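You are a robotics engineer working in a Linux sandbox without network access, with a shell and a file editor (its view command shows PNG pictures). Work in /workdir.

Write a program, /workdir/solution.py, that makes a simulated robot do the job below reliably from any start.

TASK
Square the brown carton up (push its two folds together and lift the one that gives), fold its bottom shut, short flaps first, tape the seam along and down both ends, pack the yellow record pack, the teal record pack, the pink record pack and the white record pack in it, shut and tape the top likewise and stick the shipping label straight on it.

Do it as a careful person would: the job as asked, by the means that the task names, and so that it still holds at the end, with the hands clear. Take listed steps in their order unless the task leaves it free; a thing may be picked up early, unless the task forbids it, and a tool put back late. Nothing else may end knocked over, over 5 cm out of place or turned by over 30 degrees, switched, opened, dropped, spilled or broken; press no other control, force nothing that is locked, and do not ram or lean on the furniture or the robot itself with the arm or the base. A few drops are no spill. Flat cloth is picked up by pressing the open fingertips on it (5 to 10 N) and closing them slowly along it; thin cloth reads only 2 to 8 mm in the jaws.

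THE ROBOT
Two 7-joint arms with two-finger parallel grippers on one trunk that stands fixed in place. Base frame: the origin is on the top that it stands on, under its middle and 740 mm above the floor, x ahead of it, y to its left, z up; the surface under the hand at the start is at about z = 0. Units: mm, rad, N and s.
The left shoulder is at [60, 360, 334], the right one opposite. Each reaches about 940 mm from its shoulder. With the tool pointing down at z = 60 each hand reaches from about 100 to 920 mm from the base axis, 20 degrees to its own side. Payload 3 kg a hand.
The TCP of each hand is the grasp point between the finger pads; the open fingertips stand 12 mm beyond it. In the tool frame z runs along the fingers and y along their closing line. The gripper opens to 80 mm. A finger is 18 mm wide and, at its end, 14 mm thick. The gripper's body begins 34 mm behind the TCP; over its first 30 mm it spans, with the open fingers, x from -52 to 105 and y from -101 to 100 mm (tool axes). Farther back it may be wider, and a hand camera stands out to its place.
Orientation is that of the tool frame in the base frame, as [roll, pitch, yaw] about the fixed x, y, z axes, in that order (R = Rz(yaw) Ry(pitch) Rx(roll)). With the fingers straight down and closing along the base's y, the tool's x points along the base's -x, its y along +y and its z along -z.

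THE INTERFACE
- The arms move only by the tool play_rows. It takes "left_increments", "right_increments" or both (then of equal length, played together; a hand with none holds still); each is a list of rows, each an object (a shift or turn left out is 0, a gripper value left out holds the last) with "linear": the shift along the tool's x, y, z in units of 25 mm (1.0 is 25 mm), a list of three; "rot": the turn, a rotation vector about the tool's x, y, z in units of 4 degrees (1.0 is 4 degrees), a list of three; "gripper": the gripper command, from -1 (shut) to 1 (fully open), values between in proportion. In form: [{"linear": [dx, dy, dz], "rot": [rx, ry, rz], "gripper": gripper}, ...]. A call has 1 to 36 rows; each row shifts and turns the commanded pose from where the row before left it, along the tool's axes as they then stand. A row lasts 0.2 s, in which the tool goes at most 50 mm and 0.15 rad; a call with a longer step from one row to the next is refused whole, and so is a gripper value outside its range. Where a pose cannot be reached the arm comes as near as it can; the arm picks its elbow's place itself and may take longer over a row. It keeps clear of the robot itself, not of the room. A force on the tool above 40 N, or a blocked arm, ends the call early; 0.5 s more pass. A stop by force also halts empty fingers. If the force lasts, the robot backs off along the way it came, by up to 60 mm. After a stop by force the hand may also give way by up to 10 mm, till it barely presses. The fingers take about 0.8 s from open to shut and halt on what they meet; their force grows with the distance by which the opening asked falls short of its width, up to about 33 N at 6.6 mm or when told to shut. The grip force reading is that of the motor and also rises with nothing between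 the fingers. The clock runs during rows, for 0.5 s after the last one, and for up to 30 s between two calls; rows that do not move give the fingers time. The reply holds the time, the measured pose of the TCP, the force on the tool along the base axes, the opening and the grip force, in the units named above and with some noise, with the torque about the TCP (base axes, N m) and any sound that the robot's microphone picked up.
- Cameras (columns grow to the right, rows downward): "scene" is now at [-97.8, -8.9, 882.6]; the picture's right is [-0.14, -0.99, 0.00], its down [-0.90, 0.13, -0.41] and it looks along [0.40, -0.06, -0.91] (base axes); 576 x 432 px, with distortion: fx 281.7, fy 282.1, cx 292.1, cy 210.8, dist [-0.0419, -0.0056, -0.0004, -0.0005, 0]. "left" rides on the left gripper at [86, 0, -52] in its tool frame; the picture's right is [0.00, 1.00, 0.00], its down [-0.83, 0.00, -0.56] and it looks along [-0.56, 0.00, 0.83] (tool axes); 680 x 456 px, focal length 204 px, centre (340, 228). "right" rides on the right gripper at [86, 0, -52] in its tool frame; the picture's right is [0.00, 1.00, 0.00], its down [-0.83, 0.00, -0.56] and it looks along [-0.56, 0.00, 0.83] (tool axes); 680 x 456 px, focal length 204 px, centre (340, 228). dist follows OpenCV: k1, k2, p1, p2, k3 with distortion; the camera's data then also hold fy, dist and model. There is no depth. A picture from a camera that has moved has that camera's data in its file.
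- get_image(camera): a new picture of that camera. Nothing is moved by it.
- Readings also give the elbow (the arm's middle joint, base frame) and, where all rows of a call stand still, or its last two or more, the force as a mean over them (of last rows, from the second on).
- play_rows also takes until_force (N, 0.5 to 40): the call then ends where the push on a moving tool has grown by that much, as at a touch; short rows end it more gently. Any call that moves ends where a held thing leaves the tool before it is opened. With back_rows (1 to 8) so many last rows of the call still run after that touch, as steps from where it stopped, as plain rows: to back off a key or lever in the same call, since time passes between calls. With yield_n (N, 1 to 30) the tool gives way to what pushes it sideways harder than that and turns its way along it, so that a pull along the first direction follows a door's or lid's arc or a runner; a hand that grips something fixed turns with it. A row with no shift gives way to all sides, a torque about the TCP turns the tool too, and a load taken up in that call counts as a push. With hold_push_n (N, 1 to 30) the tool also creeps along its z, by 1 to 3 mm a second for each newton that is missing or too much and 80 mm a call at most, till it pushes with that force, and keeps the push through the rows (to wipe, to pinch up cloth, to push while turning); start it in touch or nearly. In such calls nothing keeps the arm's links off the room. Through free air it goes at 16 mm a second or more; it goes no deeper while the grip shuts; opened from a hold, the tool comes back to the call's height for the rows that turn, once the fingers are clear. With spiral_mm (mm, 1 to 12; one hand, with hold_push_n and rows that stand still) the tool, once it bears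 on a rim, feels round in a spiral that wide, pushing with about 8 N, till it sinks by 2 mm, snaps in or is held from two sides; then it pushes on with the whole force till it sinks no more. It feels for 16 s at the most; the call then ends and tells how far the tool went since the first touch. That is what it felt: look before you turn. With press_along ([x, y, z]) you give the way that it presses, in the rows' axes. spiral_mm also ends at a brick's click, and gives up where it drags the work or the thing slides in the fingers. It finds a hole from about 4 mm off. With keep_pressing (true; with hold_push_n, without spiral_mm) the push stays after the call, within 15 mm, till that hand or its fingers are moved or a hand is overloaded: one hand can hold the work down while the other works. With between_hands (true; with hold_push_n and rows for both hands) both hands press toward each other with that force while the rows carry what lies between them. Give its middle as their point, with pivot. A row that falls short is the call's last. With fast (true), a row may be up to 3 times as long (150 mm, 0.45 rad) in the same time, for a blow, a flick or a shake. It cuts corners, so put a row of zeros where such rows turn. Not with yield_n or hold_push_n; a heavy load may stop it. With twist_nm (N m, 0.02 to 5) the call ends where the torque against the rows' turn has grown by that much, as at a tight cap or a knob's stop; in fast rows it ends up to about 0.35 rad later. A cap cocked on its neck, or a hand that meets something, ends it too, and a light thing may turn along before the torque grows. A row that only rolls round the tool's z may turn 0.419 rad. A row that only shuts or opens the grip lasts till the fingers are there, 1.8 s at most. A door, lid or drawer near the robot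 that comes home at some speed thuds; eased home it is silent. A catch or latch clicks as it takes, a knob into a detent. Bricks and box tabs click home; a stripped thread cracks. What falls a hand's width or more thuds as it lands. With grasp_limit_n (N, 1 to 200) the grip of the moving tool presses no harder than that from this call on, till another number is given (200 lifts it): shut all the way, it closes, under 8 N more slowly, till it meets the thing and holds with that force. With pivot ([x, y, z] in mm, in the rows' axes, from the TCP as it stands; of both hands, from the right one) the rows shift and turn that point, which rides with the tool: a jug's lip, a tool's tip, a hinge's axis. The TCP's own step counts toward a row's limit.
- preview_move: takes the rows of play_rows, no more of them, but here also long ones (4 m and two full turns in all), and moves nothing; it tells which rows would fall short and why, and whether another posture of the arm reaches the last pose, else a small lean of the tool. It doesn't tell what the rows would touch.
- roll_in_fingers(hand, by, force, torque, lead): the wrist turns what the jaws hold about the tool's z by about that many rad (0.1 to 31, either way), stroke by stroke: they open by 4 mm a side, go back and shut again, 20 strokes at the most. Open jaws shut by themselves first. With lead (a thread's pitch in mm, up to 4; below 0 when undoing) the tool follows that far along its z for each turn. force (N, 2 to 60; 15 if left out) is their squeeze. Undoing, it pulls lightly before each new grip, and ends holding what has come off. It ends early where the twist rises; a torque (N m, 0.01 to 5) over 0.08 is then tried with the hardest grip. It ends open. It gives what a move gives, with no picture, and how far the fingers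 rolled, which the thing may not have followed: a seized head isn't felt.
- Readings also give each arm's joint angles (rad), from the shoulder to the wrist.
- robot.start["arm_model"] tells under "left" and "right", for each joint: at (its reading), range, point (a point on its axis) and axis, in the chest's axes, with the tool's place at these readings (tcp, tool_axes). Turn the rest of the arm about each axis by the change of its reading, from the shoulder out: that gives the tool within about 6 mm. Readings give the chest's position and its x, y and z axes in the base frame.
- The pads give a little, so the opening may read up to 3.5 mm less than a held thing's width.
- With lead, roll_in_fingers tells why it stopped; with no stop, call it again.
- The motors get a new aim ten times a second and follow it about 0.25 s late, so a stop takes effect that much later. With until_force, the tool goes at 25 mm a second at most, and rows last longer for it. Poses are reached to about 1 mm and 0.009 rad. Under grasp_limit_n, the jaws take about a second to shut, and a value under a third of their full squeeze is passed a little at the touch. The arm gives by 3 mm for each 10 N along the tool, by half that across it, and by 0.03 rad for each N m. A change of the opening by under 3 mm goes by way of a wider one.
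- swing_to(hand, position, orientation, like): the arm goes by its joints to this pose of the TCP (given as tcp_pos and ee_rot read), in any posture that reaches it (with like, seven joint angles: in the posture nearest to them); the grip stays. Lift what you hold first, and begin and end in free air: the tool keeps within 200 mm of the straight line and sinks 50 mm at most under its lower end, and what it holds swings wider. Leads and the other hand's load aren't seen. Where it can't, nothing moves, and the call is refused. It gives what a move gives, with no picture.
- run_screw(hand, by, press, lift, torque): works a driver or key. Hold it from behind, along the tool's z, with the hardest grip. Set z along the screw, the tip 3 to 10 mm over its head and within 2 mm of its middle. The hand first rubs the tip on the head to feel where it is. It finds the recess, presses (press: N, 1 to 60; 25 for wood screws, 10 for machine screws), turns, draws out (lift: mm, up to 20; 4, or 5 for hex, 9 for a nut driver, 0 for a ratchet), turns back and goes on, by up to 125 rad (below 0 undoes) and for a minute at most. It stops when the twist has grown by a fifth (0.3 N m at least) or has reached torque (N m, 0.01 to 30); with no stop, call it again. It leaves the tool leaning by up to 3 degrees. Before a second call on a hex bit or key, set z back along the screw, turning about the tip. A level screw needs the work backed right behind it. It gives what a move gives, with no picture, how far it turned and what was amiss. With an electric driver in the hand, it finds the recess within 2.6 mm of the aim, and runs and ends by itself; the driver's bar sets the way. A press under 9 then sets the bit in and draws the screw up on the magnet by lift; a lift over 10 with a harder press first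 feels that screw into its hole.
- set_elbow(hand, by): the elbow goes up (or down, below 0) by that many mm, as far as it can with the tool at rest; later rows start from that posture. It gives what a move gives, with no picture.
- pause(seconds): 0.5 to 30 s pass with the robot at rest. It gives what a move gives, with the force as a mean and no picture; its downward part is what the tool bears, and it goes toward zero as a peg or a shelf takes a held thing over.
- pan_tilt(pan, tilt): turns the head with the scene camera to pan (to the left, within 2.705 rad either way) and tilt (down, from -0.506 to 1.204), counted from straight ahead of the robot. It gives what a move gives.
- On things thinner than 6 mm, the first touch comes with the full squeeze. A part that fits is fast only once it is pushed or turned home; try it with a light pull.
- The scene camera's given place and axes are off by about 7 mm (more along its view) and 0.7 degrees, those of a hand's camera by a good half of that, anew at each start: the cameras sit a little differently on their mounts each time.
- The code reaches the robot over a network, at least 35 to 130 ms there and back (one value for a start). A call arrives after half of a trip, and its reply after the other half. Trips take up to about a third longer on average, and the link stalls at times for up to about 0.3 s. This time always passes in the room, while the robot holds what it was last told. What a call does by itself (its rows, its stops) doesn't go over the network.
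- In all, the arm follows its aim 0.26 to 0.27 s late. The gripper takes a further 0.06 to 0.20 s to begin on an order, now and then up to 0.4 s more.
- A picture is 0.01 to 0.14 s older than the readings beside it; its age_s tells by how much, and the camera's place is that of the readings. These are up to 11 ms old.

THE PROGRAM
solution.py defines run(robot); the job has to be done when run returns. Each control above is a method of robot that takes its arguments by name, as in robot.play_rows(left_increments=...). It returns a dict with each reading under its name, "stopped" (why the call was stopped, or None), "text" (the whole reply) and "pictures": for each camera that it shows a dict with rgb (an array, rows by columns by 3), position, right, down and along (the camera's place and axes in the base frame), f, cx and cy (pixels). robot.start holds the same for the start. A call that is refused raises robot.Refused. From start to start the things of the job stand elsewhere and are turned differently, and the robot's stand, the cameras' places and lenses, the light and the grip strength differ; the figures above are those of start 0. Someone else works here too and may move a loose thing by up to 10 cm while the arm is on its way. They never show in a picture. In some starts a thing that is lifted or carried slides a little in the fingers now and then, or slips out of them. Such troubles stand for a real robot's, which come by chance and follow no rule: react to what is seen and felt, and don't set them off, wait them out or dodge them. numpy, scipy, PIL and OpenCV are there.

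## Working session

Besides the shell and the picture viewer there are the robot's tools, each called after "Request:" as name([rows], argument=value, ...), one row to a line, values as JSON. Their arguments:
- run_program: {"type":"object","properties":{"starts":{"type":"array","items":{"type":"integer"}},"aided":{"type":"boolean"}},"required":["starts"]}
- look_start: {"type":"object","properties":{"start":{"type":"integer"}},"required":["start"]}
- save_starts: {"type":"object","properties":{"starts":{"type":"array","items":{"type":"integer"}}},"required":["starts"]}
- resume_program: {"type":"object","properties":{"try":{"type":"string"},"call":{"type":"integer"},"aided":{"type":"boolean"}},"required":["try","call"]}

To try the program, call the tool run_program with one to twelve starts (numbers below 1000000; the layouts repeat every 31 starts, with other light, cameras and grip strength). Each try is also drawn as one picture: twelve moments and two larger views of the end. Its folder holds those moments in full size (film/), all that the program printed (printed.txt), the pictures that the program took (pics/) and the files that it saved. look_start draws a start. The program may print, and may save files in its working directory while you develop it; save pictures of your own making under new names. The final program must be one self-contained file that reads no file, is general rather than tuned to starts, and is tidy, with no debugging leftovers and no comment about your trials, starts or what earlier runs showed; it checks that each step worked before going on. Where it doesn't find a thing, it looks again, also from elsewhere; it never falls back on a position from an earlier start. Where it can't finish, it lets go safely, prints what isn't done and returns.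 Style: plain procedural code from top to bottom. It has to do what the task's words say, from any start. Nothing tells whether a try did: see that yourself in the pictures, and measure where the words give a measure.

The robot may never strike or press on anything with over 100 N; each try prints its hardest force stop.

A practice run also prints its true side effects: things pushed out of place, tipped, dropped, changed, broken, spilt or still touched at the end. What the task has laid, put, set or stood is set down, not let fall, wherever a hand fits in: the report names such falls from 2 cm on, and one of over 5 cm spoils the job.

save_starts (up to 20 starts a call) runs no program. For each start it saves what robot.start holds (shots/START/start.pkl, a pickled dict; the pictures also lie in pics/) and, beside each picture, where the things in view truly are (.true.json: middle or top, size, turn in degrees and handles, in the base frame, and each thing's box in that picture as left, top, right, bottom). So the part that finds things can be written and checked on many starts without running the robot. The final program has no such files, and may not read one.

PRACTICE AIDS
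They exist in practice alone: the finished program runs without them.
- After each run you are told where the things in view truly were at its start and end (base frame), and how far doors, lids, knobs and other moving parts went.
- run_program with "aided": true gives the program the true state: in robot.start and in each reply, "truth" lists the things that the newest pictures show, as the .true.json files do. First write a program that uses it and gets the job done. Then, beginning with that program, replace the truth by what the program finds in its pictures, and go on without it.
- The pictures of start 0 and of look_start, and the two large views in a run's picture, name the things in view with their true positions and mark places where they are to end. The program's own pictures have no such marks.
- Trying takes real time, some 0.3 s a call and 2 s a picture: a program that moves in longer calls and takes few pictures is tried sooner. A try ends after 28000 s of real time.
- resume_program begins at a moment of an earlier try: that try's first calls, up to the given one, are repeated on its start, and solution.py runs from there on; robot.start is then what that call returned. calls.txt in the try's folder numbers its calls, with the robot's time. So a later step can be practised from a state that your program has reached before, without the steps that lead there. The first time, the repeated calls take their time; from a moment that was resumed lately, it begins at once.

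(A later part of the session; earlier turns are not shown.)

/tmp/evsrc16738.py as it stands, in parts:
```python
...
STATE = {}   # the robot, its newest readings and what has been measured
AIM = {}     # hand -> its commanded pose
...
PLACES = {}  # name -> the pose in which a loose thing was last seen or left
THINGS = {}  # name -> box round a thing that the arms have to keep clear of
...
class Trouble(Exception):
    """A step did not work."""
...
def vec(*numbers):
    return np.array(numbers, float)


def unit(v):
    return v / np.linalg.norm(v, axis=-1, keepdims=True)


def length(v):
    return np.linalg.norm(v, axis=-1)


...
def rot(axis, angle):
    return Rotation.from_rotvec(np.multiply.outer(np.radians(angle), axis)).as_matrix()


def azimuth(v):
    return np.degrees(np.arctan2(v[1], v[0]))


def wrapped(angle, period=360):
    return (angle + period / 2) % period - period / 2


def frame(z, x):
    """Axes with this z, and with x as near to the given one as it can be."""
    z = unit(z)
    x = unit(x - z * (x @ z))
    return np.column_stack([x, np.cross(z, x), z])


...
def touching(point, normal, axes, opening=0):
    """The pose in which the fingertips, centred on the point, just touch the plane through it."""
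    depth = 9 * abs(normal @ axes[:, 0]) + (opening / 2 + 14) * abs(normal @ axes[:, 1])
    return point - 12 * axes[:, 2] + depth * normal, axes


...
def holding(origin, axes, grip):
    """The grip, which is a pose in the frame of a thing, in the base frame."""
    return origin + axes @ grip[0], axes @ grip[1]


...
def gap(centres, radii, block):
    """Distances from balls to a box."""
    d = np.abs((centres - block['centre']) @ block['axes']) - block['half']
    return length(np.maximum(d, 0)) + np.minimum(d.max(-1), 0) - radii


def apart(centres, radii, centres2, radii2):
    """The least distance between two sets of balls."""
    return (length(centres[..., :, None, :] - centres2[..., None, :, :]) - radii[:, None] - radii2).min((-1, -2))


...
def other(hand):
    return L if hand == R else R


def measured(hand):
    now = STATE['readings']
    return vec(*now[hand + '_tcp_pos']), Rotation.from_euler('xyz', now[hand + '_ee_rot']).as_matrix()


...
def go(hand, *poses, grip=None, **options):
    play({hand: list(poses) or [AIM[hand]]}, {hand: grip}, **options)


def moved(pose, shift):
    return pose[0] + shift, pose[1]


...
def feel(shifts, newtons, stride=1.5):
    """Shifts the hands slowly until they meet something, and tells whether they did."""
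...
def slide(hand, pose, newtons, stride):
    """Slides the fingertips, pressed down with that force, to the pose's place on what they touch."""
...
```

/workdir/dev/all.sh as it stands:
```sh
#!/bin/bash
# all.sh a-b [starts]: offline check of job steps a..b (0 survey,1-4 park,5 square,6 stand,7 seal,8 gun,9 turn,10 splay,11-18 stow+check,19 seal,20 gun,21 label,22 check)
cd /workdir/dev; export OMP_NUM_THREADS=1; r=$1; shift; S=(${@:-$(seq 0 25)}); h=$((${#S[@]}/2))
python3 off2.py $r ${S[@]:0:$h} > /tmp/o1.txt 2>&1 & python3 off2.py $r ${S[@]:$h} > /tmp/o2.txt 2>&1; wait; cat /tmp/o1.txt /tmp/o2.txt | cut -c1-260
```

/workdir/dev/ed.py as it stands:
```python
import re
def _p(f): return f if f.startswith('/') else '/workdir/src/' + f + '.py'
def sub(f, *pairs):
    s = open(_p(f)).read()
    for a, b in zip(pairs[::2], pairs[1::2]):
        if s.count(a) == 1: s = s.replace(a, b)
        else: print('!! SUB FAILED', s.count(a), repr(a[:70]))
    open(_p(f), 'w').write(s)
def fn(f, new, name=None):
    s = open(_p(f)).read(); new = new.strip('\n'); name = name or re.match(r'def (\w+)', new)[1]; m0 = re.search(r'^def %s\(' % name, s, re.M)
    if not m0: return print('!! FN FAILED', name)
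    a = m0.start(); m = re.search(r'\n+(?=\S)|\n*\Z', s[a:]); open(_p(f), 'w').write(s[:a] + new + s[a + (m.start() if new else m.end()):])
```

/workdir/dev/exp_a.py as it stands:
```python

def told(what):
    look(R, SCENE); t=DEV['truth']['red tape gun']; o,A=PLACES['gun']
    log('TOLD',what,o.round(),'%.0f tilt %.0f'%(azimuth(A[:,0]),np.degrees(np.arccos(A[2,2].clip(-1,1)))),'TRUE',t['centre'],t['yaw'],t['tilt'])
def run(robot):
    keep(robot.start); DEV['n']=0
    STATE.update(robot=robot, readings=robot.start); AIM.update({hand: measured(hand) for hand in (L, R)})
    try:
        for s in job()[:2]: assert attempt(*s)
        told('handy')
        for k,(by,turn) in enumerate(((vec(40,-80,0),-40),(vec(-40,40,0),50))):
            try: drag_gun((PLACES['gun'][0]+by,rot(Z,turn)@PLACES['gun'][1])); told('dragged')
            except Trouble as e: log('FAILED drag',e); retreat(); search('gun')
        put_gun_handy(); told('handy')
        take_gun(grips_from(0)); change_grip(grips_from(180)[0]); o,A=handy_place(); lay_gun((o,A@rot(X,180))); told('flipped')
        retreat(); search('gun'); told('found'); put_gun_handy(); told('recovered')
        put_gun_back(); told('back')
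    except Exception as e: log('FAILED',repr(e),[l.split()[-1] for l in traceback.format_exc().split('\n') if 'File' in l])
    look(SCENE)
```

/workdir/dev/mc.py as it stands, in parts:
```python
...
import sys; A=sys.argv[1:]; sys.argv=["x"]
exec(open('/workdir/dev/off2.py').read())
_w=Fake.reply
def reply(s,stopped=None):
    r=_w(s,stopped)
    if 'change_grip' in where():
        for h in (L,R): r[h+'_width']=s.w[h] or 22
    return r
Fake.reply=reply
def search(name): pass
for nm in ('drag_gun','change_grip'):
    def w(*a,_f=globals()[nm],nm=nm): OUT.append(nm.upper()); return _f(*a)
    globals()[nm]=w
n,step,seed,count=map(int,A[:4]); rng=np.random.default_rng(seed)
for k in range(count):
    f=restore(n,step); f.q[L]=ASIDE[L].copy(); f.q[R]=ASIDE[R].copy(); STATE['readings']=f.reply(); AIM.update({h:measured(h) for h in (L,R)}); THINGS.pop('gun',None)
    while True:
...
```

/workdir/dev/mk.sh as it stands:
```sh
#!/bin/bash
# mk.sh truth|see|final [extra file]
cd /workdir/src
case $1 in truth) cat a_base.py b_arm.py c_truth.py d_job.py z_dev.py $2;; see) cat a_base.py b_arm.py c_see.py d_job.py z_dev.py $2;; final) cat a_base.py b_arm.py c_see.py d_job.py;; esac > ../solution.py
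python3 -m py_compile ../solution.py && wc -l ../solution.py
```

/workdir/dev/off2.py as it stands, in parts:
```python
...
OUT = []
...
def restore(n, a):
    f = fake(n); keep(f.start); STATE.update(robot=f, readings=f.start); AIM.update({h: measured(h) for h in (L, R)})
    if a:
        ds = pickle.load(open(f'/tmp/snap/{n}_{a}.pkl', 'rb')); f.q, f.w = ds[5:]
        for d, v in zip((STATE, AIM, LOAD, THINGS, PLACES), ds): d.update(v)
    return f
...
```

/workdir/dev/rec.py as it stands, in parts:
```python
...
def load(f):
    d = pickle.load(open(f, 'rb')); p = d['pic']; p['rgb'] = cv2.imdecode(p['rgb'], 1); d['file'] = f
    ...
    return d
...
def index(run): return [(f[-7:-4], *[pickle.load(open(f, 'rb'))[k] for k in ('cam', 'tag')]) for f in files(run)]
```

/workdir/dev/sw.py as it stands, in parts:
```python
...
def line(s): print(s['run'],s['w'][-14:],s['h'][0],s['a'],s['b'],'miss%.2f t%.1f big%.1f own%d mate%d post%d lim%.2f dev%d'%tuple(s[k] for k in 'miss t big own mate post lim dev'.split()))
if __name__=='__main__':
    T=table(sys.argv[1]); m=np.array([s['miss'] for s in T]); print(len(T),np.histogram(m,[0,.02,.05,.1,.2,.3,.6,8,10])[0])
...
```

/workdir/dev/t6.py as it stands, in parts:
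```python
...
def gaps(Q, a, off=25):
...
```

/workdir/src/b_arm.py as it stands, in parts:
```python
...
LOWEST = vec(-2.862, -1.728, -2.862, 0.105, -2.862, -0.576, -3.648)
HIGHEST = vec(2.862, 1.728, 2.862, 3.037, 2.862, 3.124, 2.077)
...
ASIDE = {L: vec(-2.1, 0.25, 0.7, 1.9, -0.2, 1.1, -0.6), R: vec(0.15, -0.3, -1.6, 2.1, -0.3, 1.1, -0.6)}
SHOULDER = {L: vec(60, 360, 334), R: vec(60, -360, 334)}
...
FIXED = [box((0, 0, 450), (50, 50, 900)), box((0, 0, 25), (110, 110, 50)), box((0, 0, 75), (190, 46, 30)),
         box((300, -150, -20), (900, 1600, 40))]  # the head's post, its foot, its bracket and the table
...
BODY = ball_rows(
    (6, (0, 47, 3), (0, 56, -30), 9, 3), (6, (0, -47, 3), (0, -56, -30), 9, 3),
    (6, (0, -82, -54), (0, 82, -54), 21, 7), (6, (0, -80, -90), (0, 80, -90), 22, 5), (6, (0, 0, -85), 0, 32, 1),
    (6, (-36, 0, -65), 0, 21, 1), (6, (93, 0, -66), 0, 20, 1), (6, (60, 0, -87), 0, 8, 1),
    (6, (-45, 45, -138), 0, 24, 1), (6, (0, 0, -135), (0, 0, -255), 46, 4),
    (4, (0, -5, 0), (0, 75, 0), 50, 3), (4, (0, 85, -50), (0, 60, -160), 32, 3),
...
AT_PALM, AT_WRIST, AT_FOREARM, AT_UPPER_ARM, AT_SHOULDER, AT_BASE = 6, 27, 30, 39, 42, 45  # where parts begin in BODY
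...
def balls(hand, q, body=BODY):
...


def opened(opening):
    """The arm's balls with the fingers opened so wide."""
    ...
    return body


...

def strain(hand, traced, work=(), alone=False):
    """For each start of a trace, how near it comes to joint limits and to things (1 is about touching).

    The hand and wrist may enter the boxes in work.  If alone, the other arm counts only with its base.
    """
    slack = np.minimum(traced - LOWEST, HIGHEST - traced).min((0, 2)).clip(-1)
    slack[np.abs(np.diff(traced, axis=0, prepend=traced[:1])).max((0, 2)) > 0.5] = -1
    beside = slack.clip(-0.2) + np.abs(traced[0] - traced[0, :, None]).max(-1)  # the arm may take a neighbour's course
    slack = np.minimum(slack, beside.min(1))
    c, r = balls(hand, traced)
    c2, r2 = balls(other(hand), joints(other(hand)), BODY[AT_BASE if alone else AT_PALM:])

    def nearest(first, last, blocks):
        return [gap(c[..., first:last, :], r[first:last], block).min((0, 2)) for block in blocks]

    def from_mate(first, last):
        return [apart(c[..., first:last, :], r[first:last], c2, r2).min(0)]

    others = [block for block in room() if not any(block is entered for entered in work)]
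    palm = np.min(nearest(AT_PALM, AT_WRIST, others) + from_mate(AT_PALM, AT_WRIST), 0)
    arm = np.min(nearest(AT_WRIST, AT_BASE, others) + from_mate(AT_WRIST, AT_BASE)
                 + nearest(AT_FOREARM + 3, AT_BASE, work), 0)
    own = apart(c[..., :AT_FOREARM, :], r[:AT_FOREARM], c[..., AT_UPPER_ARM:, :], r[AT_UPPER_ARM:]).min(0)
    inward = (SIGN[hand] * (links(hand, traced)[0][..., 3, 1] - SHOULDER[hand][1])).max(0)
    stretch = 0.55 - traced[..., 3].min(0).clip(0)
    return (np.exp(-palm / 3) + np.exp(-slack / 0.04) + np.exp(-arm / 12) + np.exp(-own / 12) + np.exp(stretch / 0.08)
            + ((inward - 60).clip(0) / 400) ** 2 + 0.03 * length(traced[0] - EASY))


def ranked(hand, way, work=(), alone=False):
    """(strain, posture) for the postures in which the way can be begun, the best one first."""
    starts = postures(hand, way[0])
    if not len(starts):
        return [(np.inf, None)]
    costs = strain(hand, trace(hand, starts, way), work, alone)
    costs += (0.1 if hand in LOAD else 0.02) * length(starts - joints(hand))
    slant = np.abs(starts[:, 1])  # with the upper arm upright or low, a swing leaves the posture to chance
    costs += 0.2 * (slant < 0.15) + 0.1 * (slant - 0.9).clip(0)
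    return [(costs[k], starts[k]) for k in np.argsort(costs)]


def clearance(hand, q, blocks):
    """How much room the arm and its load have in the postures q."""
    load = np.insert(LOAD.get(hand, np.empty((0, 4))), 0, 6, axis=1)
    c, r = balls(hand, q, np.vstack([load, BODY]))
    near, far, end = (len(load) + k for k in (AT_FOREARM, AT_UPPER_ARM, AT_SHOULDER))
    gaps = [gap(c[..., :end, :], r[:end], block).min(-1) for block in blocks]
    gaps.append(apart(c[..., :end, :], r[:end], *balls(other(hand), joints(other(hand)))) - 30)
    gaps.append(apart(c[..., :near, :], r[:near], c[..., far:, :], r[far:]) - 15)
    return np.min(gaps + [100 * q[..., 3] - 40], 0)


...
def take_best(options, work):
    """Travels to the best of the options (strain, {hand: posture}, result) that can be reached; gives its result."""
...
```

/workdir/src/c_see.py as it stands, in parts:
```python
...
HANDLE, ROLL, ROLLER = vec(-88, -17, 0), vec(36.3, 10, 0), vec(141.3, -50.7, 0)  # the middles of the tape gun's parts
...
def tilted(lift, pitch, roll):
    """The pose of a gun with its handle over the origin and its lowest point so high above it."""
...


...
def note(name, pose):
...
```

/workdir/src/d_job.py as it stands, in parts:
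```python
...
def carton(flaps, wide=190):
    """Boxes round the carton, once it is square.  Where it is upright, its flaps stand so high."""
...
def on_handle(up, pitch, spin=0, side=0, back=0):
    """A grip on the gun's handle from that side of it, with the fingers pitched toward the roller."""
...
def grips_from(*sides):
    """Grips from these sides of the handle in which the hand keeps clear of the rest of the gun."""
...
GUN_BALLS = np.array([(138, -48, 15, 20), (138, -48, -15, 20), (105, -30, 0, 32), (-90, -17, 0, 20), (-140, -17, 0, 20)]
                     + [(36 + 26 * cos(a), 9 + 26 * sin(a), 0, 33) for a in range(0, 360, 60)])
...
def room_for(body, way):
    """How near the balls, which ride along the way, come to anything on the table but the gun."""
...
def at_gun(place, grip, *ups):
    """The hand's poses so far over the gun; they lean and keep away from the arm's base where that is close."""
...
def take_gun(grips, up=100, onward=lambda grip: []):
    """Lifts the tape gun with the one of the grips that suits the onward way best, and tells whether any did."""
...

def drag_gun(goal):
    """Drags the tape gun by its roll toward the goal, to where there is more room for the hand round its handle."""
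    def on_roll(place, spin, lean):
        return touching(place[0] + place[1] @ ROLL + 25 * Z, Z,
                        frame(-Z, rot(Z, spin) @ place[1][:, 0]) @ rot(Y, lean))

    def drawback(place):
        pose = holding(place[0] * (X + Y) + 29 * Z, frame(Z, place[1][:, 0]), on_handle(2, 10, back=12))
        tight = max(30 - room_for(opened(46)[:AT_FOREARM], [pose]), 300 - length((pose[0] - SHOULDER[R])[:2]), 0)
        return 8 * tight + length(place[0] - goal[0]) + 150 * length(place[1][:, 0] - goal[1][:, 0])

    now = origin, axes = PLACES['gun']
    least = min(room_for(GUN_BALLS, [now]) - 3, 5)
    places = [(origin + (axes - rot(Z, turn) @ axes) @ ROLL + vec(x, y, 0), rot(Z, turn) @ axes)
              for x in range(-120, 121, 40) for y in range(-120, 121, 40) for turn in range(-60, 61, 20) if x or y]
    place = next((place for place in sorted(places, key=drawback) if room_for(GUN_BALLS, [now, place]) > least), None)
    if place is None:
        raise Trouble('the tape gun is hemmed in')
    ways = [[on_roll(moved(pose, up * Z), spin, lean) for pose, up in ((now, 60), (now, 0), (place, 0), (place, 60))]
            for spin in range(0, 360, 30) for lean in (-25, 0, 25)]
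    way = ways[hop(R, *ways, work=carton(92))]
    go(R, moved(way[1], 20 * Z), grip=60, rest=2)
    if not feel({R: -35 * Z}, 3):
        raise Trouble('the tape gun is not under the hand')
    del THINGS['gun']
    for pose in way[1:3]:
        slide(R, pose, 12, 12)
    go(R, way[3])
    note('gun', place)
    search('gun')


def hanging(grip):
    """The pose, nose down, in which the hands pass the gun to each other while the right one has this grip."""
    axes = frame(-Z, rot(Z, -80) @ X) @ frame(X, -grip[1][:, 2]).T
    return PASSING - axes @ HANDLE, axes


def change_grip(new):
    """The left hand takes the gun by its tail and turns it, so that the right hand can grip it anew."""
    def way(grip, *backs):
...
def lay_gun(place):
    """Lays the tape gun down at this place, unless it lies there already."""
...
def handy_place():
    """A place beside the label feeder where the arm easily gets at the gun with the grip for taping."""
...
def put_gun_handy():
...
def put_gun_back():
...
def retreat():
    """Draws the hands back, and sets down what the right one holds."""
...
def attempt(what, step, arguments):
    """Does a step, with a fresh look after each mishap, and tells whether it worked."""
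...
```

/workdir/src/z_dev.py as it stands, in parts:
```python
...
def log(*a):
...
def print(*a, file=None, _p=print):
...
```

```bash
cd /workdir/dev; cat > mc2.py <<'EOF'
"""mc2.py: offline recovery from the poses at which the staged drops failed"""
import sys; A=sys.argv[1:]; sys.argv=["x"]
s=open('/workdir/dev/mc.py').read(); exec(s[s.index("exec(open('/workdir/dev/off2"):s.index('n,step,seed')])
import glob
CASES={1:547,2:367,5:277,10:200,13:200,16:321,23:385}
def case(n,after=None):
    f=restore(n,8); f.q[L]=ASIDE[L].copy(); f.q[R]=ASIDE[R].copy(); STATE['readings']=f.reply(); AIM.update({h:measured(h) for h in (L,R)})
    r=pickle.load(open([x for x in sorted(glob.glob(f'/workdir/runs/081_start{n}/rec_*.pkl')) if int(x[-7:-4])>(after or CASES[n])][0],'rb'))
    THINGS.update(r['things']); PLACES.update(r['places']); STATE['rim']=r['state']['rim']; note('gun',PLACES['gun']); return f
if __name__=='__main__' and A:
  for n in map(int,A):
    f=case(n); t=time.time(); o,Q=PLACES['gun']; print(n,o.round(),Q[:,0].round(2),Q[:,2].round(2),'rim',STATE['rim'][0].round(),'feeder',THINGS['feeder']['centre'].round())
    for g in grips_from(0,90,180,-90):
        w=at_gun(PLACES['gun'],g,0,70)
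        if w[0][1][2,2]<-0.3: print('    ',g[0].round(),'down %.2f room %d cost %.1f'%(w[0][1][2,2],room_for(opened(46)[:AT_FOREARM],w),ranked(R,at_gun(PLACES['gun'],g,55,30,0,30,100),carton(60)+[THINGS['gun']])[0][0]))
    try: put_gun_handy(); res='ok'
    except Trouble as e: res='FAIL %s'%e
    print('  ',res,*OUT,'|',*['%s=%d'%(k[1],v[0]) for k,v in f.worst.items() if v[0]<3],'%.0fs'%(time.time()-t),flush=True)
EOF
OMP_NUM_THREADS=1 python3 mc2.py 1 2 5 10 13 16 23 | sed 's#put_gun_handy/lay_gun/fetch_gun/##g' | cut -c1-200; grep -v "see#" ../runs/081_start16/log.txt | sed -n '/TRUE #321/,$p' | grep -v "COST\|retreat" | cut -c1-190 | sed 's#attempt/put_gun_handy/lay_gun/##' | head -24
```

```text
1 [ 283. -515.   61.] [ 0.7  0.6 -0.3] [-0.1  0.5  0.9] rim [307.  50. 297.] feeder [ 397. -561.   37.]
     [-42. -17.   2.] down -0.89 room -12 cost 0.4
     [-42. -17.   7.] down -0.89 room -8 cost 0.4
     [-42. -17.   2.] down -0.77 room 7 cost 0.3
     [-42. -17.   2.] down -0.89 room 7 cost 0.4
     [-66. -17.   2.] down -0.89 room 2 cost 0.4
     [-66. -17.   7.] down -0.89 room 5 cost 0.3
     [-66. -17.   2.] down -0.77 room 18 cost 0.4
     [-66. -17.   2.] down -0.89 room 18 cost 0.4
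     [-66. -19.   0.] down -0.44 room -46 cost 4845705.0
     [-66. -24.   0.] down -0.50 room -23 cost 2561.2
     [-66. -19.   0.] down -0.33 room -9 cost 20.7
     [-66. -19.   0.] down -0.44 room -46 cost 4845704.9
   ok | load-feeder=-4 5s
2 [ 359. -204.   28.] [ 0.7 -0.7 -0. ] [0. 0. 1.] rim [306.  51. 297.] feeder [ 314. -447.   37.]
     [-42. -17.   2.] down -1.00 room 45 cost 0.3
     [-42. -17.   7.] down -0.87 room -13 cost 0.3
     [-42. -17.   2.] down -0.97 room 21 cost 0.2
     [-42. -17.   2.] down -1.00 room 21 cost 0.5
     [-66. -17.   2.] down -1.00 room 27 cost 0.3
     [-66. -17.   7.] down -0.87 room -27 cost 0.3
     [-66. -17.   2.] down -0.97 room 9 cost 0.3
     [-66. -17.   2.] down -1.00 room 9 cost 0.6
   ok | load-leaflet=-3 10s
5 [398. -63.  28.] [-0.6 -0.8 -0. ] [ 0. -0.  1.] rim [294.  84. 297.] feeder [ 288. -456.   37.]
     [-42. -17.   2.] down -1.00 room -91 cost 7.5
     [-42. -17.   7.] down -0.87 room -91 cost 377.2
     [-42. -17.   2.] down -0.96 room -58 cost 0.6
     [-42. -17.   2.] down -1.00 room -72 cost 7.5
     [-66. -17.   2.] down -1.00 room -85 cost 354.2
     [-66. -17.   7.] down -0.87 room -85 cost 1582.2
     [-66. -17.   2.] down -0.96 room -71 cost 23.0
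     [-66. -17.   2.] down -1.00 room -57 cost 354.2
   FAIL the tape gun is hemmed in DRAG_GUN | 1s
10 [ 232. -215.   51.] [-0.  -0.9  0.4] [ 1.  -0.  -0.1] rim [306.  51. 297.] feeder [ 415. -485.   37.]
     [-66. -19.   0.] down -0.90 room -72 cost 0.1
     [-66. -24.   0.] down -0.63 room -89 cost 0.1
     [-66. -19.   0.] down -0.99 room -35 cost 0.4
     [-66. -19.   0.] down -0.90 room -72 cost 0.2
   FAIL no posture of the arms reaches there DRAG_GUN w/drag_gun/hop:c4.90 | 2s
13 [ 181. -196.   26.] [ 0.5 -0.9  0.1] [ 0.  -0.1 -1. ] rim [306.  50. 297.] feeder [ 439. -430.   37.]
     [-66. -17.  -2.] down -0.99 room -9 cost 0.8
     [-66. -17.  -7.] down -0.83 room -19 cost 0.2
     [-66. -17.  -2.] down -0.98 room -23 cost 0.2
     [-66. -17.  -2.] down -0.99 room -23 cost 0.9
   ok DRAG_GUN CHANGE_GRIP | load-L=-12 8s
16 [ 165. -671.   88.] [0.4 0.8 0.5] [-0.3 -0.4  0.9] rim [306.  50. 297.] feeder [ 283. -452.   37.]
     [-42. -17.   2.] down -0.82 room 105 cost 0.1
     [-42. -17.   7.] down -0.50 room 107 cost 0.1
     [-42. -17.   2.] down -0.96 room 139 cost 0.1
     [-42. -17.   2.] down -0.82 room 147 cost 0.1
     [-66. -17.   2.] down -0.82 room 115 cost 0.1
     [-66. -17.   7.] down -0.50 room 116 cost 0.1
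     [-66. -17.   2.] down -0.96 room 148 cost 0.1
     [-66. -17.   2.] down -0.82 room 156 cost 0.1
   ok DRAG_GUN | 4s
23 [ 273. -453.   89.] [-0.1  0.7 -0.7] [-1.  -0.1 -0. ] rim [304.  50. 297.] feeder [ 413. -553.   37.]
     [-42. -17.   7.] down -0.34 room 48 cost 4.5
     [-66. -17.   7.] down -0.34 room 52 cost inf
     [-66. -19.   0.] down -0.73 room 36 cost 2.0
     [-66. -24.   0.] down -0.95 room 40 cost inf
     [-66. -19.   0.] down -0.46 room 51 cost 18.1
     [-66. -19.   0.] down -0.73 room 51 cost 2.4
     [-66. -17.  -7.] down -0.40 room 8 cost 0.2
   FAIL no posture of the arms reaches there DRAG_GUN w/drag_gun/hop:c3429.85 | 2s
TRUE #321 [317.0, -541.0, 89.0] 122.0 29 [[376.0, -602.0, 45.0]] fresh
#322 675 fetch_gun/drag_gun/hop RED(317,-541,89 y122)  
#323 677 fetch_gun/drag_gun r(297,-520,166) F(0,0,0) w59   
#324 679 fetch_gun/drag_gun/feel r(296,-520,161) F(2,-1,0) w59  touch 
#325 680 fetch_gun/drag_gun/slide r(297,-520,160) F(-3,0,10) w60   
#326 685 fetch_gun/drag_gun/slide r(171,-643,94) F(0,0,-1) w60 TEAL(400,-763,92 y87) YELLOW(426,-531,92 y93)  
#327 686 fetch_gun/drag_gun r(171,-642,205) F(0,0,0) w60   
#328 688 fetch_gun/drag_gun/search/from_above/hop RED(294,-589,54 y151)  
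#338 730 fetch_gun/drag_gun r(260,-577,120) F(1,0,8) w60  STOP stopped in row 3 (right hand): the force on the tool passed its limit at 40 N (the readings are f
PRINT Trouble in recovering: stopped in row 3 (right hand): the force on the tool passed its limit at 40 N (the readings are from after the stop); the commanded pose is now the measured one
#348 750 fetch_gun/drag_gun r(261,-578,117) F(1,1,5) w60   
#349 751 fetch_gun/drag_gun/feel r(261,-578,118) F(2,0,2) w60  touch 
#350 752 fetch_gun/drag_gun/slide r(261,-578,117) F(2,0,10) w60   
#351 758 fetch_gun/drag_gun/slide r(145,-693,110) F(3,1,12) w60   
#352 759 fetch_gun/drag_gun r(143,-695,153) F(1,0,0) w60   
#353 761 fetch_gun/drag_gun/search/from_above/hop RED(164,-669,49 y168)  
PRINT Trouble in recovering: no posture of the arms reaches there
PRINT Trouble in recovering: no posture of the arms reaches there
PRINT Trouble in recovering: no posture of the arms reaches there
PRINT Trouble in recovering: no posture of the arms reaches there
PRINT Trouble in recovering: no posture of the arms reaches there
PRINT Trouble in recovering: no posture of the arms reaches there
PRINT Trouble in recovering: no posture of the arms reaches there
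FAILED AssertionError() ['run']
```

```bash
cd /workdir/dev; for c in 1:547:34 2:367:14 13:200:12; do IFS=: read n k h <<< $c; echo == $n; grep -v "see#" ../runs/081_start$n/log.txt | sed -n "/TRUE #$k/,\$p" | grep -v "retreat\|settle" | sed 's#attempt/put_gun_handy/lay_gun/##; s#fetch_gun/##; s/stopped in row.*limit at//' | cut -c1-130 | head -$h; done
```

```text
== 1
TRUE #547 [439.0, -436.0, 61.0] 103.0 32 [[474.0, -519.0, 91.0]] fresh
#548 1245 drag_gun/hop RED(439,-436,61 y103)  
#550 1248 drag_gun r(427,-403,107) F(1,0,-1) w60   
#551 1249 drag_gun/feel r(428,-403,105) F(-1,0,1) w60  touch 
#552 1250 drag_gun/slide r(428,-403,105) F(-3,2,11) w59   
#553 1256 drag_gun/slide r(310,-489,74) F(11,7,12) w57 LABEL(360,-557,38 y-86)  
#554 1257 drag_gun r(300,-490,143) F(0,0,-1) w60   
#555 1259 drag_gun/search/from_above/hop RED(412,-430,29 y116)  
#566 1302 drag_gun r(388,-407,89) F(0,0,-1) w60   
#567 1305 drag_gun/feel r(387,-407,70) F(0,0,1) w60  touch 
#568 1307 drag_gun/slide r(388,-407,69) F(-1,1,11) w60   
#569 1309 drag_gun/slide r(340,-431,70) F(0,0,3) w60  STOP  40 N (the readings are from after th 
#570 1312 drag_gun/slide r(312,-445,69) F(2,7,14) w61   
#571 1313 drag_gun r(310,-448,127) F(0,0,0) w60   
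#572 1315 drag_gun/search/from_above/hop RED(352,-438,29 y149)  
  COST 0.82 drag_gun/hop
#585 1359 drag_gun r(315,-422,89) F(0,0,-1) w60   
#586 1363 drag_gun/feel r(316,-422,69) F(1,-1,0) w60  touch 
#587 1365 drag_gun/slide r(316,-422,69) F(0,-1,11) w60   
#588 1366 drag_gun/slide r(262,-395,69) F(3,-1,12) w59   {'right hand out of reach, approached as far as the arm can': 'row 6 (row
#589 1367 drag_gun/slide r(262,-395,69) F(3,-1,13) w59   {'right hand out of reach, approached as far as the arm can': 'row 1 (row
#590 1368 drag_gun/slide r(262,-395,69) F(2,-2,12) w59   {'right hand out of reach, approached as far as the arm can': 'row 1 (row
#591 1369 drag_gun/slide r(262,-395,69) F(2,-1,13) w59   {'right hand out of reach, approached as far as the arm can': 'row 1 (row
PRINT Trouble in recovering: the fingertips do not slide on
#609 1425 take_gun RED(299,-410,29 y149)  
#611 1427 take_gun r(344,-416,92) F(0,0,0) w46   
#613 1429 take_gun r(342,-417,70) F(0,0,1) w46   
#615 1431 take_gun r(345,-416,53) F(-1,1,0) w46  STOP  40 N (the readings are from after the 
#616 1434 take_gun l(129,950,295) F(-1,0,0) w45 r(345,-419,45) F(0,0,1) w46  STOP  42 N (the readings are from after th 
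PRINT Trouble in recovering:  42 N (the readings are from after the stop); the commanded pose is now the measured one
#626 1455 take_gun r(343,-417,91) F(0,0,0) w46   
#628 1456 take_gun r(344,-417,71) F(0,0,0) w46   
#630 1458 take_gun r(343,-417,53) F(0,0,0) w46  STOP  40 N (the readings are from after the 
#631 1461 take_gun l(130,950,296) F(0,1,0) w45 r(345,-420,45) F(0,0,0) w46  STOP  43 N (the readings are from after th 
== 2
TRUE #367 [273.0, -144.0, 29.0] -104.0 0 [[278.0, -49.0, 29.0]] 
#369 780 drag_gun/hop RED(273,-144,29 y-104)  
#370 781 drag_gun r(273,-177,89) F(1,1,-1) w60   
#371 785 drag_gun/feel r(272,-177,69) F(0,-1,0) w60  touch 
#372 786 drag_gun/slide r(273,-177,69) F(-2,-3,12) w60   
#373 792 drag_gun/slide r(387,-217,69) F(-2,2,12) w60   
#374 793 drag_gun r(389,-220,124) F(0,0,-1) w60   
#375 795 drag_gun/search/from_above/hop RED(354,-198,29 y-52)  
  REFUSED take_gun it found no way there; nothing moved
#389 843 take_gun r(299,-158,99) F(1,0,0) w60   
  REFUSED take_gun it found no way there; nothing moved
  REFUSED take_gun it found no way there; nothing moved
#392 849 take_gun r(299,-156,101) F(-1,-1,-1) w60   
  REFUSED take_gun it found no way there; nothing moved
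== 13
TRUE #200 [180.0, -196.0, 27.0] -60.0 176 [[148.0, -106.0, 21.0]] 
  COST 0.60 drag_gun/hop
#201 392 drag_gun/hop RED(180,-196,27 y-60)  
  REFUSED drag_gun/hop it found no way there; nothing moved
  REFUSED drag_gun/hop it found no way there; nothing moved
#207 401 drag_gun/hop r(227,-233,113) F(0,-1,0) w80   {'right hand out of reach, approached as far as the arm can': 'row 4 (row 4:
  REFUSED drag_gun/hop it found no way there; nothing moved
#212 413 drag_gun/hop r(239,-237,139) F(0,1,0) w80   {'right hand out of reach, approached as far as the arm can': 'row 13 (row 13
  REFUSED drag_gun/hop it found no way there; nothing moved
  REFUSED drag_gun/hop it found no way there; nothing moved
  REFUSED drag_gun/hop it found no way there; nothing moved
#218 424 drag_gun/hop r(227,-245,113) F(0,0,0) w80   {'right hand out of reach, approached as far as the arm can': 'row 3 (row 3: 
```

```bash
cd /workdir/dev; cat > rf.py <<'EOF'
"""rf.py PATTERN..: what sets refused swings apart"""
import sys,glob; A=sys.argv[1:]; sys.argv=["x"]
exec(open('/workdir/dev/off2.py').read())
S=[]
for a in A:
  for fn in sorted(glob.glob(f'/workdir/runs/{a}/swings.txt')):
    for l in open(fn):
        w,h,q0,q1,qo,t0,t1,got=eval(l); S.append((fn.split('/')[-2],w,h,vec(*q0),vec(*q1),vec(*qo),got is None))
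def feats(h,q,qo):
    c,r=balls(h,q)
    return vec(q[3]*100,np.minimum(q-LOWEST,HIGHEST-q).min()*100,apart(c[:AT_FOREARM],r[:AT_FOREARM],c[AT_UPPER_ARM:],r[AT_UPPER_ARM:]),apart(c[AT_FOREARM:AT_FOREARM+3],r[AT_FOREARM:AT_FOREARM+3],c[AT_SHOULDER:],r[AT_SHOULDER:]),min(gap(c[:AT_SHOULDER],r[:AT_SHOULDER],b).min() for b in FIXED[:3]),gap(c[:AT_SHOULDER],r[:AT_SHOULDER],FIXED[3]).min(),apart(c,r,*balls(other(h),qo)))
F=np.array([[feats(s[2],q,s[5]) for q in s[3:5]] for s in S]); bad=np.array([s[6] for s in S]); print(len(S),bad.sum())
names='q4 slack own fore post table mate'.split()
for k,n in enumerate(names):
    v=F[:,:,k].max(1) if k==0 else F[:,:,k].min(1); e=np.percentile(v,(0,50,80,90,95,98,100) if k==0 else (0,1,2.5,5,10,20,50,100))
    print(n,*['%d..%d:%d%%'%(a,b,100*bad[(v>=a)&(v<=b)].mean()) for a,b in zip(e,e[1:])])
import collections; print(collections.Counter(s[1].replace('attempt/','') for s in S if s[6]).most_common(12))
for run in ('081_start2','081_start13'):
  for s,f in [(s,f) for s,f in zip(S,F) if s[6] and s[0]==run and 'gun' in s[1]][-40::8]: print(s[1][-20:],s[3],s[4],f[0].round(),f[1].round())
EOF
OMP_NUM_THREADS=1 python3 rf.py '078*' '079*' '081*'
```

```text
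3925 234
q4 133..253:0% 253..272:1% 272..284:5% 284..288:72% 288..293:23% 293..300:12%
slack 0..7:21% 7..10:14% 10..13:25% 13..17:64% 17..28:22% 28..48:1% 48..134:0%
own 13..25:82% 25..28:86% 28..33:100% 33..64:9% 64..120:1% 120..181:1% 181..387:0%
fore 14..14:100% 14..19:100% 19..32:56% 32..105:1% 105..148:13% 148..229:1% 229..468:0%
post -43..48:7% 48..83:0% 83..110:0% 110..140:5% 140..182:4% 182..250:15% 250..341:1%
table 19..45:0% 45..67:0% 67..73:48% 73..88:44% 88..107:21% 107..208:2% 208..365:0%
mate 10..57:0% 57..78:0% 78..124:8% 124..178:0% 178..246:0% 246..478:16% 478..568:1%
[('put_gun_handy/lay_gun/fetch_gun/take_gun', 160), ('put_gun_handy/lay_gun/fetch_gun/drag_gun/hop', 43), ('put_gun_handy/lay_gun/hop', 10), ('tape', 5), ('put_gun_handy/lay_gun/fetch_gun/change_grip/hop_both', 5), ('put_gun_back/lay_gun/hop', 3), ('lay_gun/hop', 3), ('look_again/search/from_above/hop', 3), ('drop_once', 2)]
n/fetch_gun/take_gun [ 1.9 -0.7 -1.5  2.7 -0.9  0.9 -0.8] [ 2.  -0.8 -1.6  2.9 -1.4  0.9 -0.6] [272.  32.  93.  85. 262. 105. 478.] [287.  17.  29.  14. 196.  88. 443.]
n/fetch_gun/take_gun [-1.2  0.6  1.6  2.8 -1.2  0.8 -0.7] [-1.1  0.7  1.5  2.9 -1.4  0.8 -0.5] [280.  24.  54.  42. 235.  89. 464.] [286.  18.  32.  17. 191.  73. 443.]
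n/fetch_gun/take_gun [ 1.9 -1.2 -1.5  2.8 -1.5  1.3 -0.6] [ 2.  -1.5 -1.7  2.9 -1.7  1.5 -0.5] [281.  23.  46.  32. 252. 106. 479.] [286.  18.  33.  19. 191.  73. 443.]
n/fetch_gun/take_gun [-0.6 -0.6  0.2  2.6 -1.4  1.1 -0.9] [-1.3 -0.4  1.   2.5 -1.6  1.6 -1. ] [260.  44. 169. 150. 155. 352. 524.] [250.  54. 157. 137. 151. 358. 505.]
n/fetch_gun/take_gun [ 1.6 -1.  -1.2  2.7 -1.4  1.3 -0.6] [ 2.  -1.5 -1.7  2.9 -1.7  1.5 -0.5] [274.  30.  77.  65. 303. 201. 534.] [286.  18.  33.  19. 191.  73. 443.]
tch_gun/drag_gun/hop [-0.7 -0.4  1.1  2.7  2.1 -0.1 -0.4] [-1.   0.4  2.   3.   2.4 -0.5 -0.3] [266.  38. 132. 221. 116. 229. 486.] [295.   7.  14. 128. 137. 113. 397.]
tch_gun/drag_gun/hop [ 1.1 -0.5 -1.3  2.5  2.2 -0.  -1. ] [ 1.8 -0.7 -1.4  2.9  2.6 -0.5 -1.1] [251.  53. 149. 243. 317. 198. 544.] [290.  10.  15. 130. 195. 116. 475.]
tch_gun/drag_gun/hop [-1.   0.4  1.4  2.8  2.6 -0.3 -1.2] [-1.   0.4  2.   3.   2.4 -0.5 -0.3] [281.  23.  44. 158. 210.  79. 504.] [295.   7.  14. 128. 137. 113. 396.]
tch_gun/drag_gun/hop [ 1.  -0.3 -1.   2.6  2.   0.1 -0.9] [ 1.8 -0.7 -1.4  2.9  2.6 -0.5 -1.1] [257.  46. 151. 238. 298. 182. 536.] [290.  10.  15. 130. 195. 116. 475.]
tch_gun/drag_gun/hop [-0.6  0.1  1.1  2.6  2.3 -0.1 -0.8] [-1.3  0.7  1.7  2.9  2.6 -0.5 -1.1] [264.  40. 121. 218. 230.  91. 500.] [290.  10.  15. 130. 195. 116. 475.]
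```

```bash
cd /workdir/dev; cat > _e.py <<'EOF'
from ed import *
fn('d_job','''def drag_gun(goal):
    """Drags the tape gun by its roll toward the goal, to where it lies flat with room for the hand round its handle."""
    def on_roll(by, turn, up, spin, lean):
        return touching(roll + by + (top + up) * Z, Z, rot(Z, spin + turn) @ frame(-Z, X) @ rot(Y, lean))

    def dragged(by, turn):
        return roll + by - rot(Z, turn) @ axes @ ROLL, rot(Z, turn) @ axes

    def drawback(move):
        p, turned = dragged(*move)
        pose = holding(p * (X + Y) + 29 * Z, frame(Z, turned[:, 0]), on_handle(2, 10, back=12))
        reach = length((vec(pose[0], roll + move[0]) - SHOULDER[R])[:, :2]).min()
        tight = max(30 - room_for(opened(46)[:AT_FOREARM], [pose]), 300 - reach, 0)
        face_down = 2 * (top > 45) * move[0] @ axes[:, 2]  # a gun on its edge tips the way that it is dragged
        return 8 * tight + face_down + length(p - goal[0]) + 150 * length(turned[:, 0] - goal[1][:, 0])

    now = origin, axes = PLACES['gun']
    roll, top = origin + axes @ ROLL, 1 / max(abs(axes[2, 2]) / 24.5, length(axes[2, :2]) / 53.7)
    work, least = carton(92) + [THINGS['gun']], min(room_for(GUN_BALLS, [now]) - 3, 5)
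    moves = [(vec(x, y, 0), turn) for x in range(-120, 121, 40) for y in range(-120, 121, 40)
             for turn in range(-60, 61, 20) if x or y]
    free = [move for move in sorted(moves, key=drawback) if room_for(GUN_BALLS, [now, dragged(*move)]) > least]
    for by, turn in free[:50:7]:
        ways = [[on_roll(share * by, share * turn, up, spin, lean) for share, up in ((0, 60), (0, 0), (1, 0), (1, 60))]
                for spin in range(0, 360, 30) for lean in (-25, 0, 25)]
        options = [(cost, {R: q}, way) for way in ways if room_for(BODY[:AT_FOREARM], way) > 0
                   for cost, q in ranked(R, way, work) if cost < 1]
        if options:
            break
    else:
        raise Trouble('the tape gun is hemmed in')
    way = take_best(options, work)
    go(R, moved(way[1], 30 * Z), grip=60 if top < 26 else 0, rest=3)
    if not feel({R: -45 * Z}, 3):
        raise Trouble('the tape gun is not under the hand')
    del THINGS['gun']
    PLACES['gun'] = dragged(by, turn)
    for pose in way[1:3]:
        slide(R, pose, 12, 12)
    go(R, way[3])
    search('gun')
''')
sub('b_arm','''def strain(hand''','''def from_itself(centres, radii):
    """How near the hand, with what it carries, comes to its own arm."""
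    near, far = AT_FOREARM - len(BODY), AT_UPPER_ARM - len(BODY)
    return apart(centres[..., :near, :], radii[:near], centres[..., far:, :], radii[far:])


def strain(hand''','''    own = apart(c[..., :AT_FOREARM, :], r[:AT_FOREARM], c[..., AT_UPPER_ARM:, :], r[AT_UPPER_ARM:]).min(0)
''','''    own = from_itself(c, r).min(0)
''','''    costs += 0.2 * (slant < 0.15) + 0.1 * (slant - 0.9).clip(0)
''','''    costs += 0.2 * (slant < 0.15) + 0.1 * (slant - 0.9).clip(0) + 0.3 * (from_itself(*balls(hand, starts)) < 38)
''','''    near, far, end = (len(load) + k for k in (AT_FOREARM, AT_UPPER_ARM, AT_SHOULDER))
''','''    end = len(load) + AT_SHOULDER
''','''    gaps.append(apart(c[..., :near, :], r[:near], c[..., far:, :], r[far:]) - 15)
    return np.min(gaps + [100 * q[..., 3] - 40], 0)''','''    return np.min(gaps + [from_itself(c, r) - 15, 100 * q[..., 3] - 40], 0)''')
EOF
python3 _e.py; python3 - <<'EOF'
s=open('/workdir/dev/mc2.py').read()
s=s.replace("    THINGS.update(r['things']);","    THINGS.update(r['things']); r['places']['gun']=POSES[n];")
s=s.replace("def case(","def tp(c,h,tilt):\n    x=unit(vec(*c)-vec(*h)); best=min((frame(x,Z)[:,[2,1,0]]*(1,-1,1)@rot(X,a)@rot(Z,-10.25) for a in range(360)),key=lambda Q:abs(np.degrees(np.arccos(Q[2,2]))-tilt[0])+abs(wrapped(azimuth(Q[:,0])-tilt[1]))); return vec(*c),best\nPOSES={1:tp((439,-436,61),(474,-519,91),(32,103)),2:tp((273,-144,29),(278,-49,29),(0,-104)),5:tp((398,-63,29),(439,23,29),(0,-126)),10:tp((235,-214,49),(236,-120,32),(90,-91)),13:tp((180,-196,27),(148,-106,21),(176,-60)),16:tp((317,-541,89),(376,-602,45),(29,122)),23:tp((272,-456,87),(276,-505,168),(90,94))}\ndef case(")
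s=s.replace("    for g in grips_from(0,90,180,-90):","    for g in []:")
open('/workdir/dev/mc2.py','w').write(s)
s=open('/workdir/dev/mc.py').read()
s=s.replace("def search(name): pass","def search(name):\n    o,Q=PLACES['gun']; note('gun',(o*(X+Y)+29*Z,frame(Z if Q[2,2]>-.5 else -Z,Q[:,0])))")
open('/workdir/dev/mc.py','w').write(s)
EOF
export OMP_NUM_THREADS=1; (timeout 500 python3 mc.py 25 8 5 16 '[(22,-90),(3,90),(22,90),(3,-90),(0,180)]' > /tmp/a.txt 2>&1 &) ; python3 mc2.py 1 2 5 10 13 16 23 | sed 's#put_gun_handy/lay_gun/fetch_gun/##g' | cut -c1-200;  timeout 300 python3 mc.py 25 8 1 20 '[(0,0)]' | grep -v "ok |"; cat /tmp/a.txt | sed 's#put_gun_handy/lay_gun/fetch_gun/##g' | cut -c1-200
```

```text
1 [ 439. -436.   61.] [-0.2  0.9 -0.4] [0.3 0.4 0.8] rim [307.  50. 297.] feeder [ 397. -561.   37.]
   ok DRAG_GUN | 8s
2 [ 273. -144.   29.] [-0.2 -1.   0. ] [0. 0. 1.] rim [306.  51. 297.] feeder [ 314. -447.   37.]
   ok DRAG_GUN | load-leaflet=-1 load-feeder=-4 8s
5 [398. -63.  29.] [-0.6 -0.8  0. ] [0. 0. 1.] rim [294.  84. 297.] feeder [ 288. -456.   37.]
   FAIL the tape gun is hemmed in DRAG_GUN | 1s
10 [ 235. -214.   49.] [-0. -1.  0.] [-1.  0.  0.] rim [306.  51. 297.] feeder [ 415. -485.   37.]
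   ok DRAG_GUN | 8s
13 [ 180. -196.   27.] [ 0.5 -0.9  0.1] [ 0.1 -0.1 -1. ] rim [306.  50. 297.] feeder [ 439. -430.   37.]
   FAIL no posture of the arms reaches there DRAG_GUN w/drag_gun:c0.91 DRAG_GUN w/drag_gun:c0.81 | 11s
16 [ 317. -541.   89.] [-0.5  0.7  0.5] [ 0.2 -0.5  0.9] rim [306.  50. 297.] feeder [ 283. -452.   37.]
   ok DRAG_GUN | 5s
23 [ 272. -456.   87.] [-0.   0.4 -0.9] [1.  0.1 0. ] rim [304.  50. 297.] feeder [ 413. -553.   37.]
   ok DRAG_GUN | r-gun=-14 load-feeder=-37 5s
7 [ 191. -465.] -109 0 0 ok DRAG_GUN | 5s
8 [ 558. -705.] -88 0 0 FAIL the tape gun is hemmed in DRAG_GUN | 1s
9 [ 204. -541.] -48 0 0 ok DRAG_GUN | 6s
12 [ 431. -479.] -126 0 0 FAIL the tape gun is hemmed in DRAG_GUN | 1s
17 [ 161. -274.] -90 0 0 FAIL the tape gun is hemmed in DRAG_GUN | 3s
0 [  30. -593.] -33 0 180 ok CHANGE_GRIP w/change_grip/hop_both:c0.83 | load-L=-12 8s
1 [ 131. -552.] 171 22 -90 ok CHANGE_GRIP | r-gun=-13 load-L=-12 6s
2 [ 179. -260.] 3 3 -90 ok DRAG_GUN | load-feeder=-3 11s
3 [ 284. -711.] -175 3 90 ok DRAG_GUN | 8s
4 [ 343. -147.] 177 3 90 ok DRAG_GUN | 11s
5 [ 310. -815.] 131 22 90 ok DRAG_GUN | 8s
6 [ 156. -542.] -159 22 90 ok CHANGE_GRIP w/change_grip/hop_both:c1.05 | r-gun=-24 load-L=-12 8s
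7 [ 109. -627.] 154 3 -90 ok DRAG_GUN | 4s
8 [ 223. -425.] 85 3 -90 ok DRAG_GUN w/drag_gun:c0.96 | 7s
9 [  22. -781.] -103 22 90 ok CHANGE_GRIP w/change_grip/hop_both:c1.18 | r-gun=-35 load-L=-12 11s
10 [  27. -726.] 36 22 90 ok DRAG_GUN | 5s
```

```bash
cd /workdir/dev; cat > _e.py <<'EOF'
from ed import *
sub('d_job','if room_for(BODY[:AT_FOREARM], way) > 0','if room_for(opened(60)[:AT_FOREARM], way) > 0')
EOF
python3 _e.py; python3 - <<'EOF'
s=open('/workdir/dev/exp_a.py').read()
a=s.index("        for k,(by,turn)"); b=s.index("        put_gun_back()")
s=s[:a]+'''        global see_held
        for pitch,roll,yaw,dr in ((22,-90,160,0),(7,90,-160,0),(22,-90,150,1),(7,90,170,1)):
            place=holding(vec(260,-700,0),rot(Z,yaw),tilted(0,pitch,roll))
            take_gun(grips_from(0)); g=min(grips_from(-roll),key=lambda g:ranked(R,at_gun(place,g,100,0))[0][0]+ranked(R,[holding(*hanging(g),g)],alone=True)[0][0]); change_grip(g)
            old=see_held; see_held=lambda n,g:g
            try: lay_gun(place)
            except Unseen: log('FAILED unseen after laying')
            see_held=old; told('on edge'); retreat(); search('gun'); told('found')
            if dr: drag_gun(handy_place()); told('dragged')
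            assert attempt('recovering',put_gun_handy,()); told('recovered')
'''+s[b:]
open('/workdir/dev/exp_b.py','w').write(s)
EOF
./mk.sh see /workdir/dev/exp_b.py; (./all.sh 0-25 > /tmp/all.txt 2>&1 &)
```

```text
2284 ../solution.py
```

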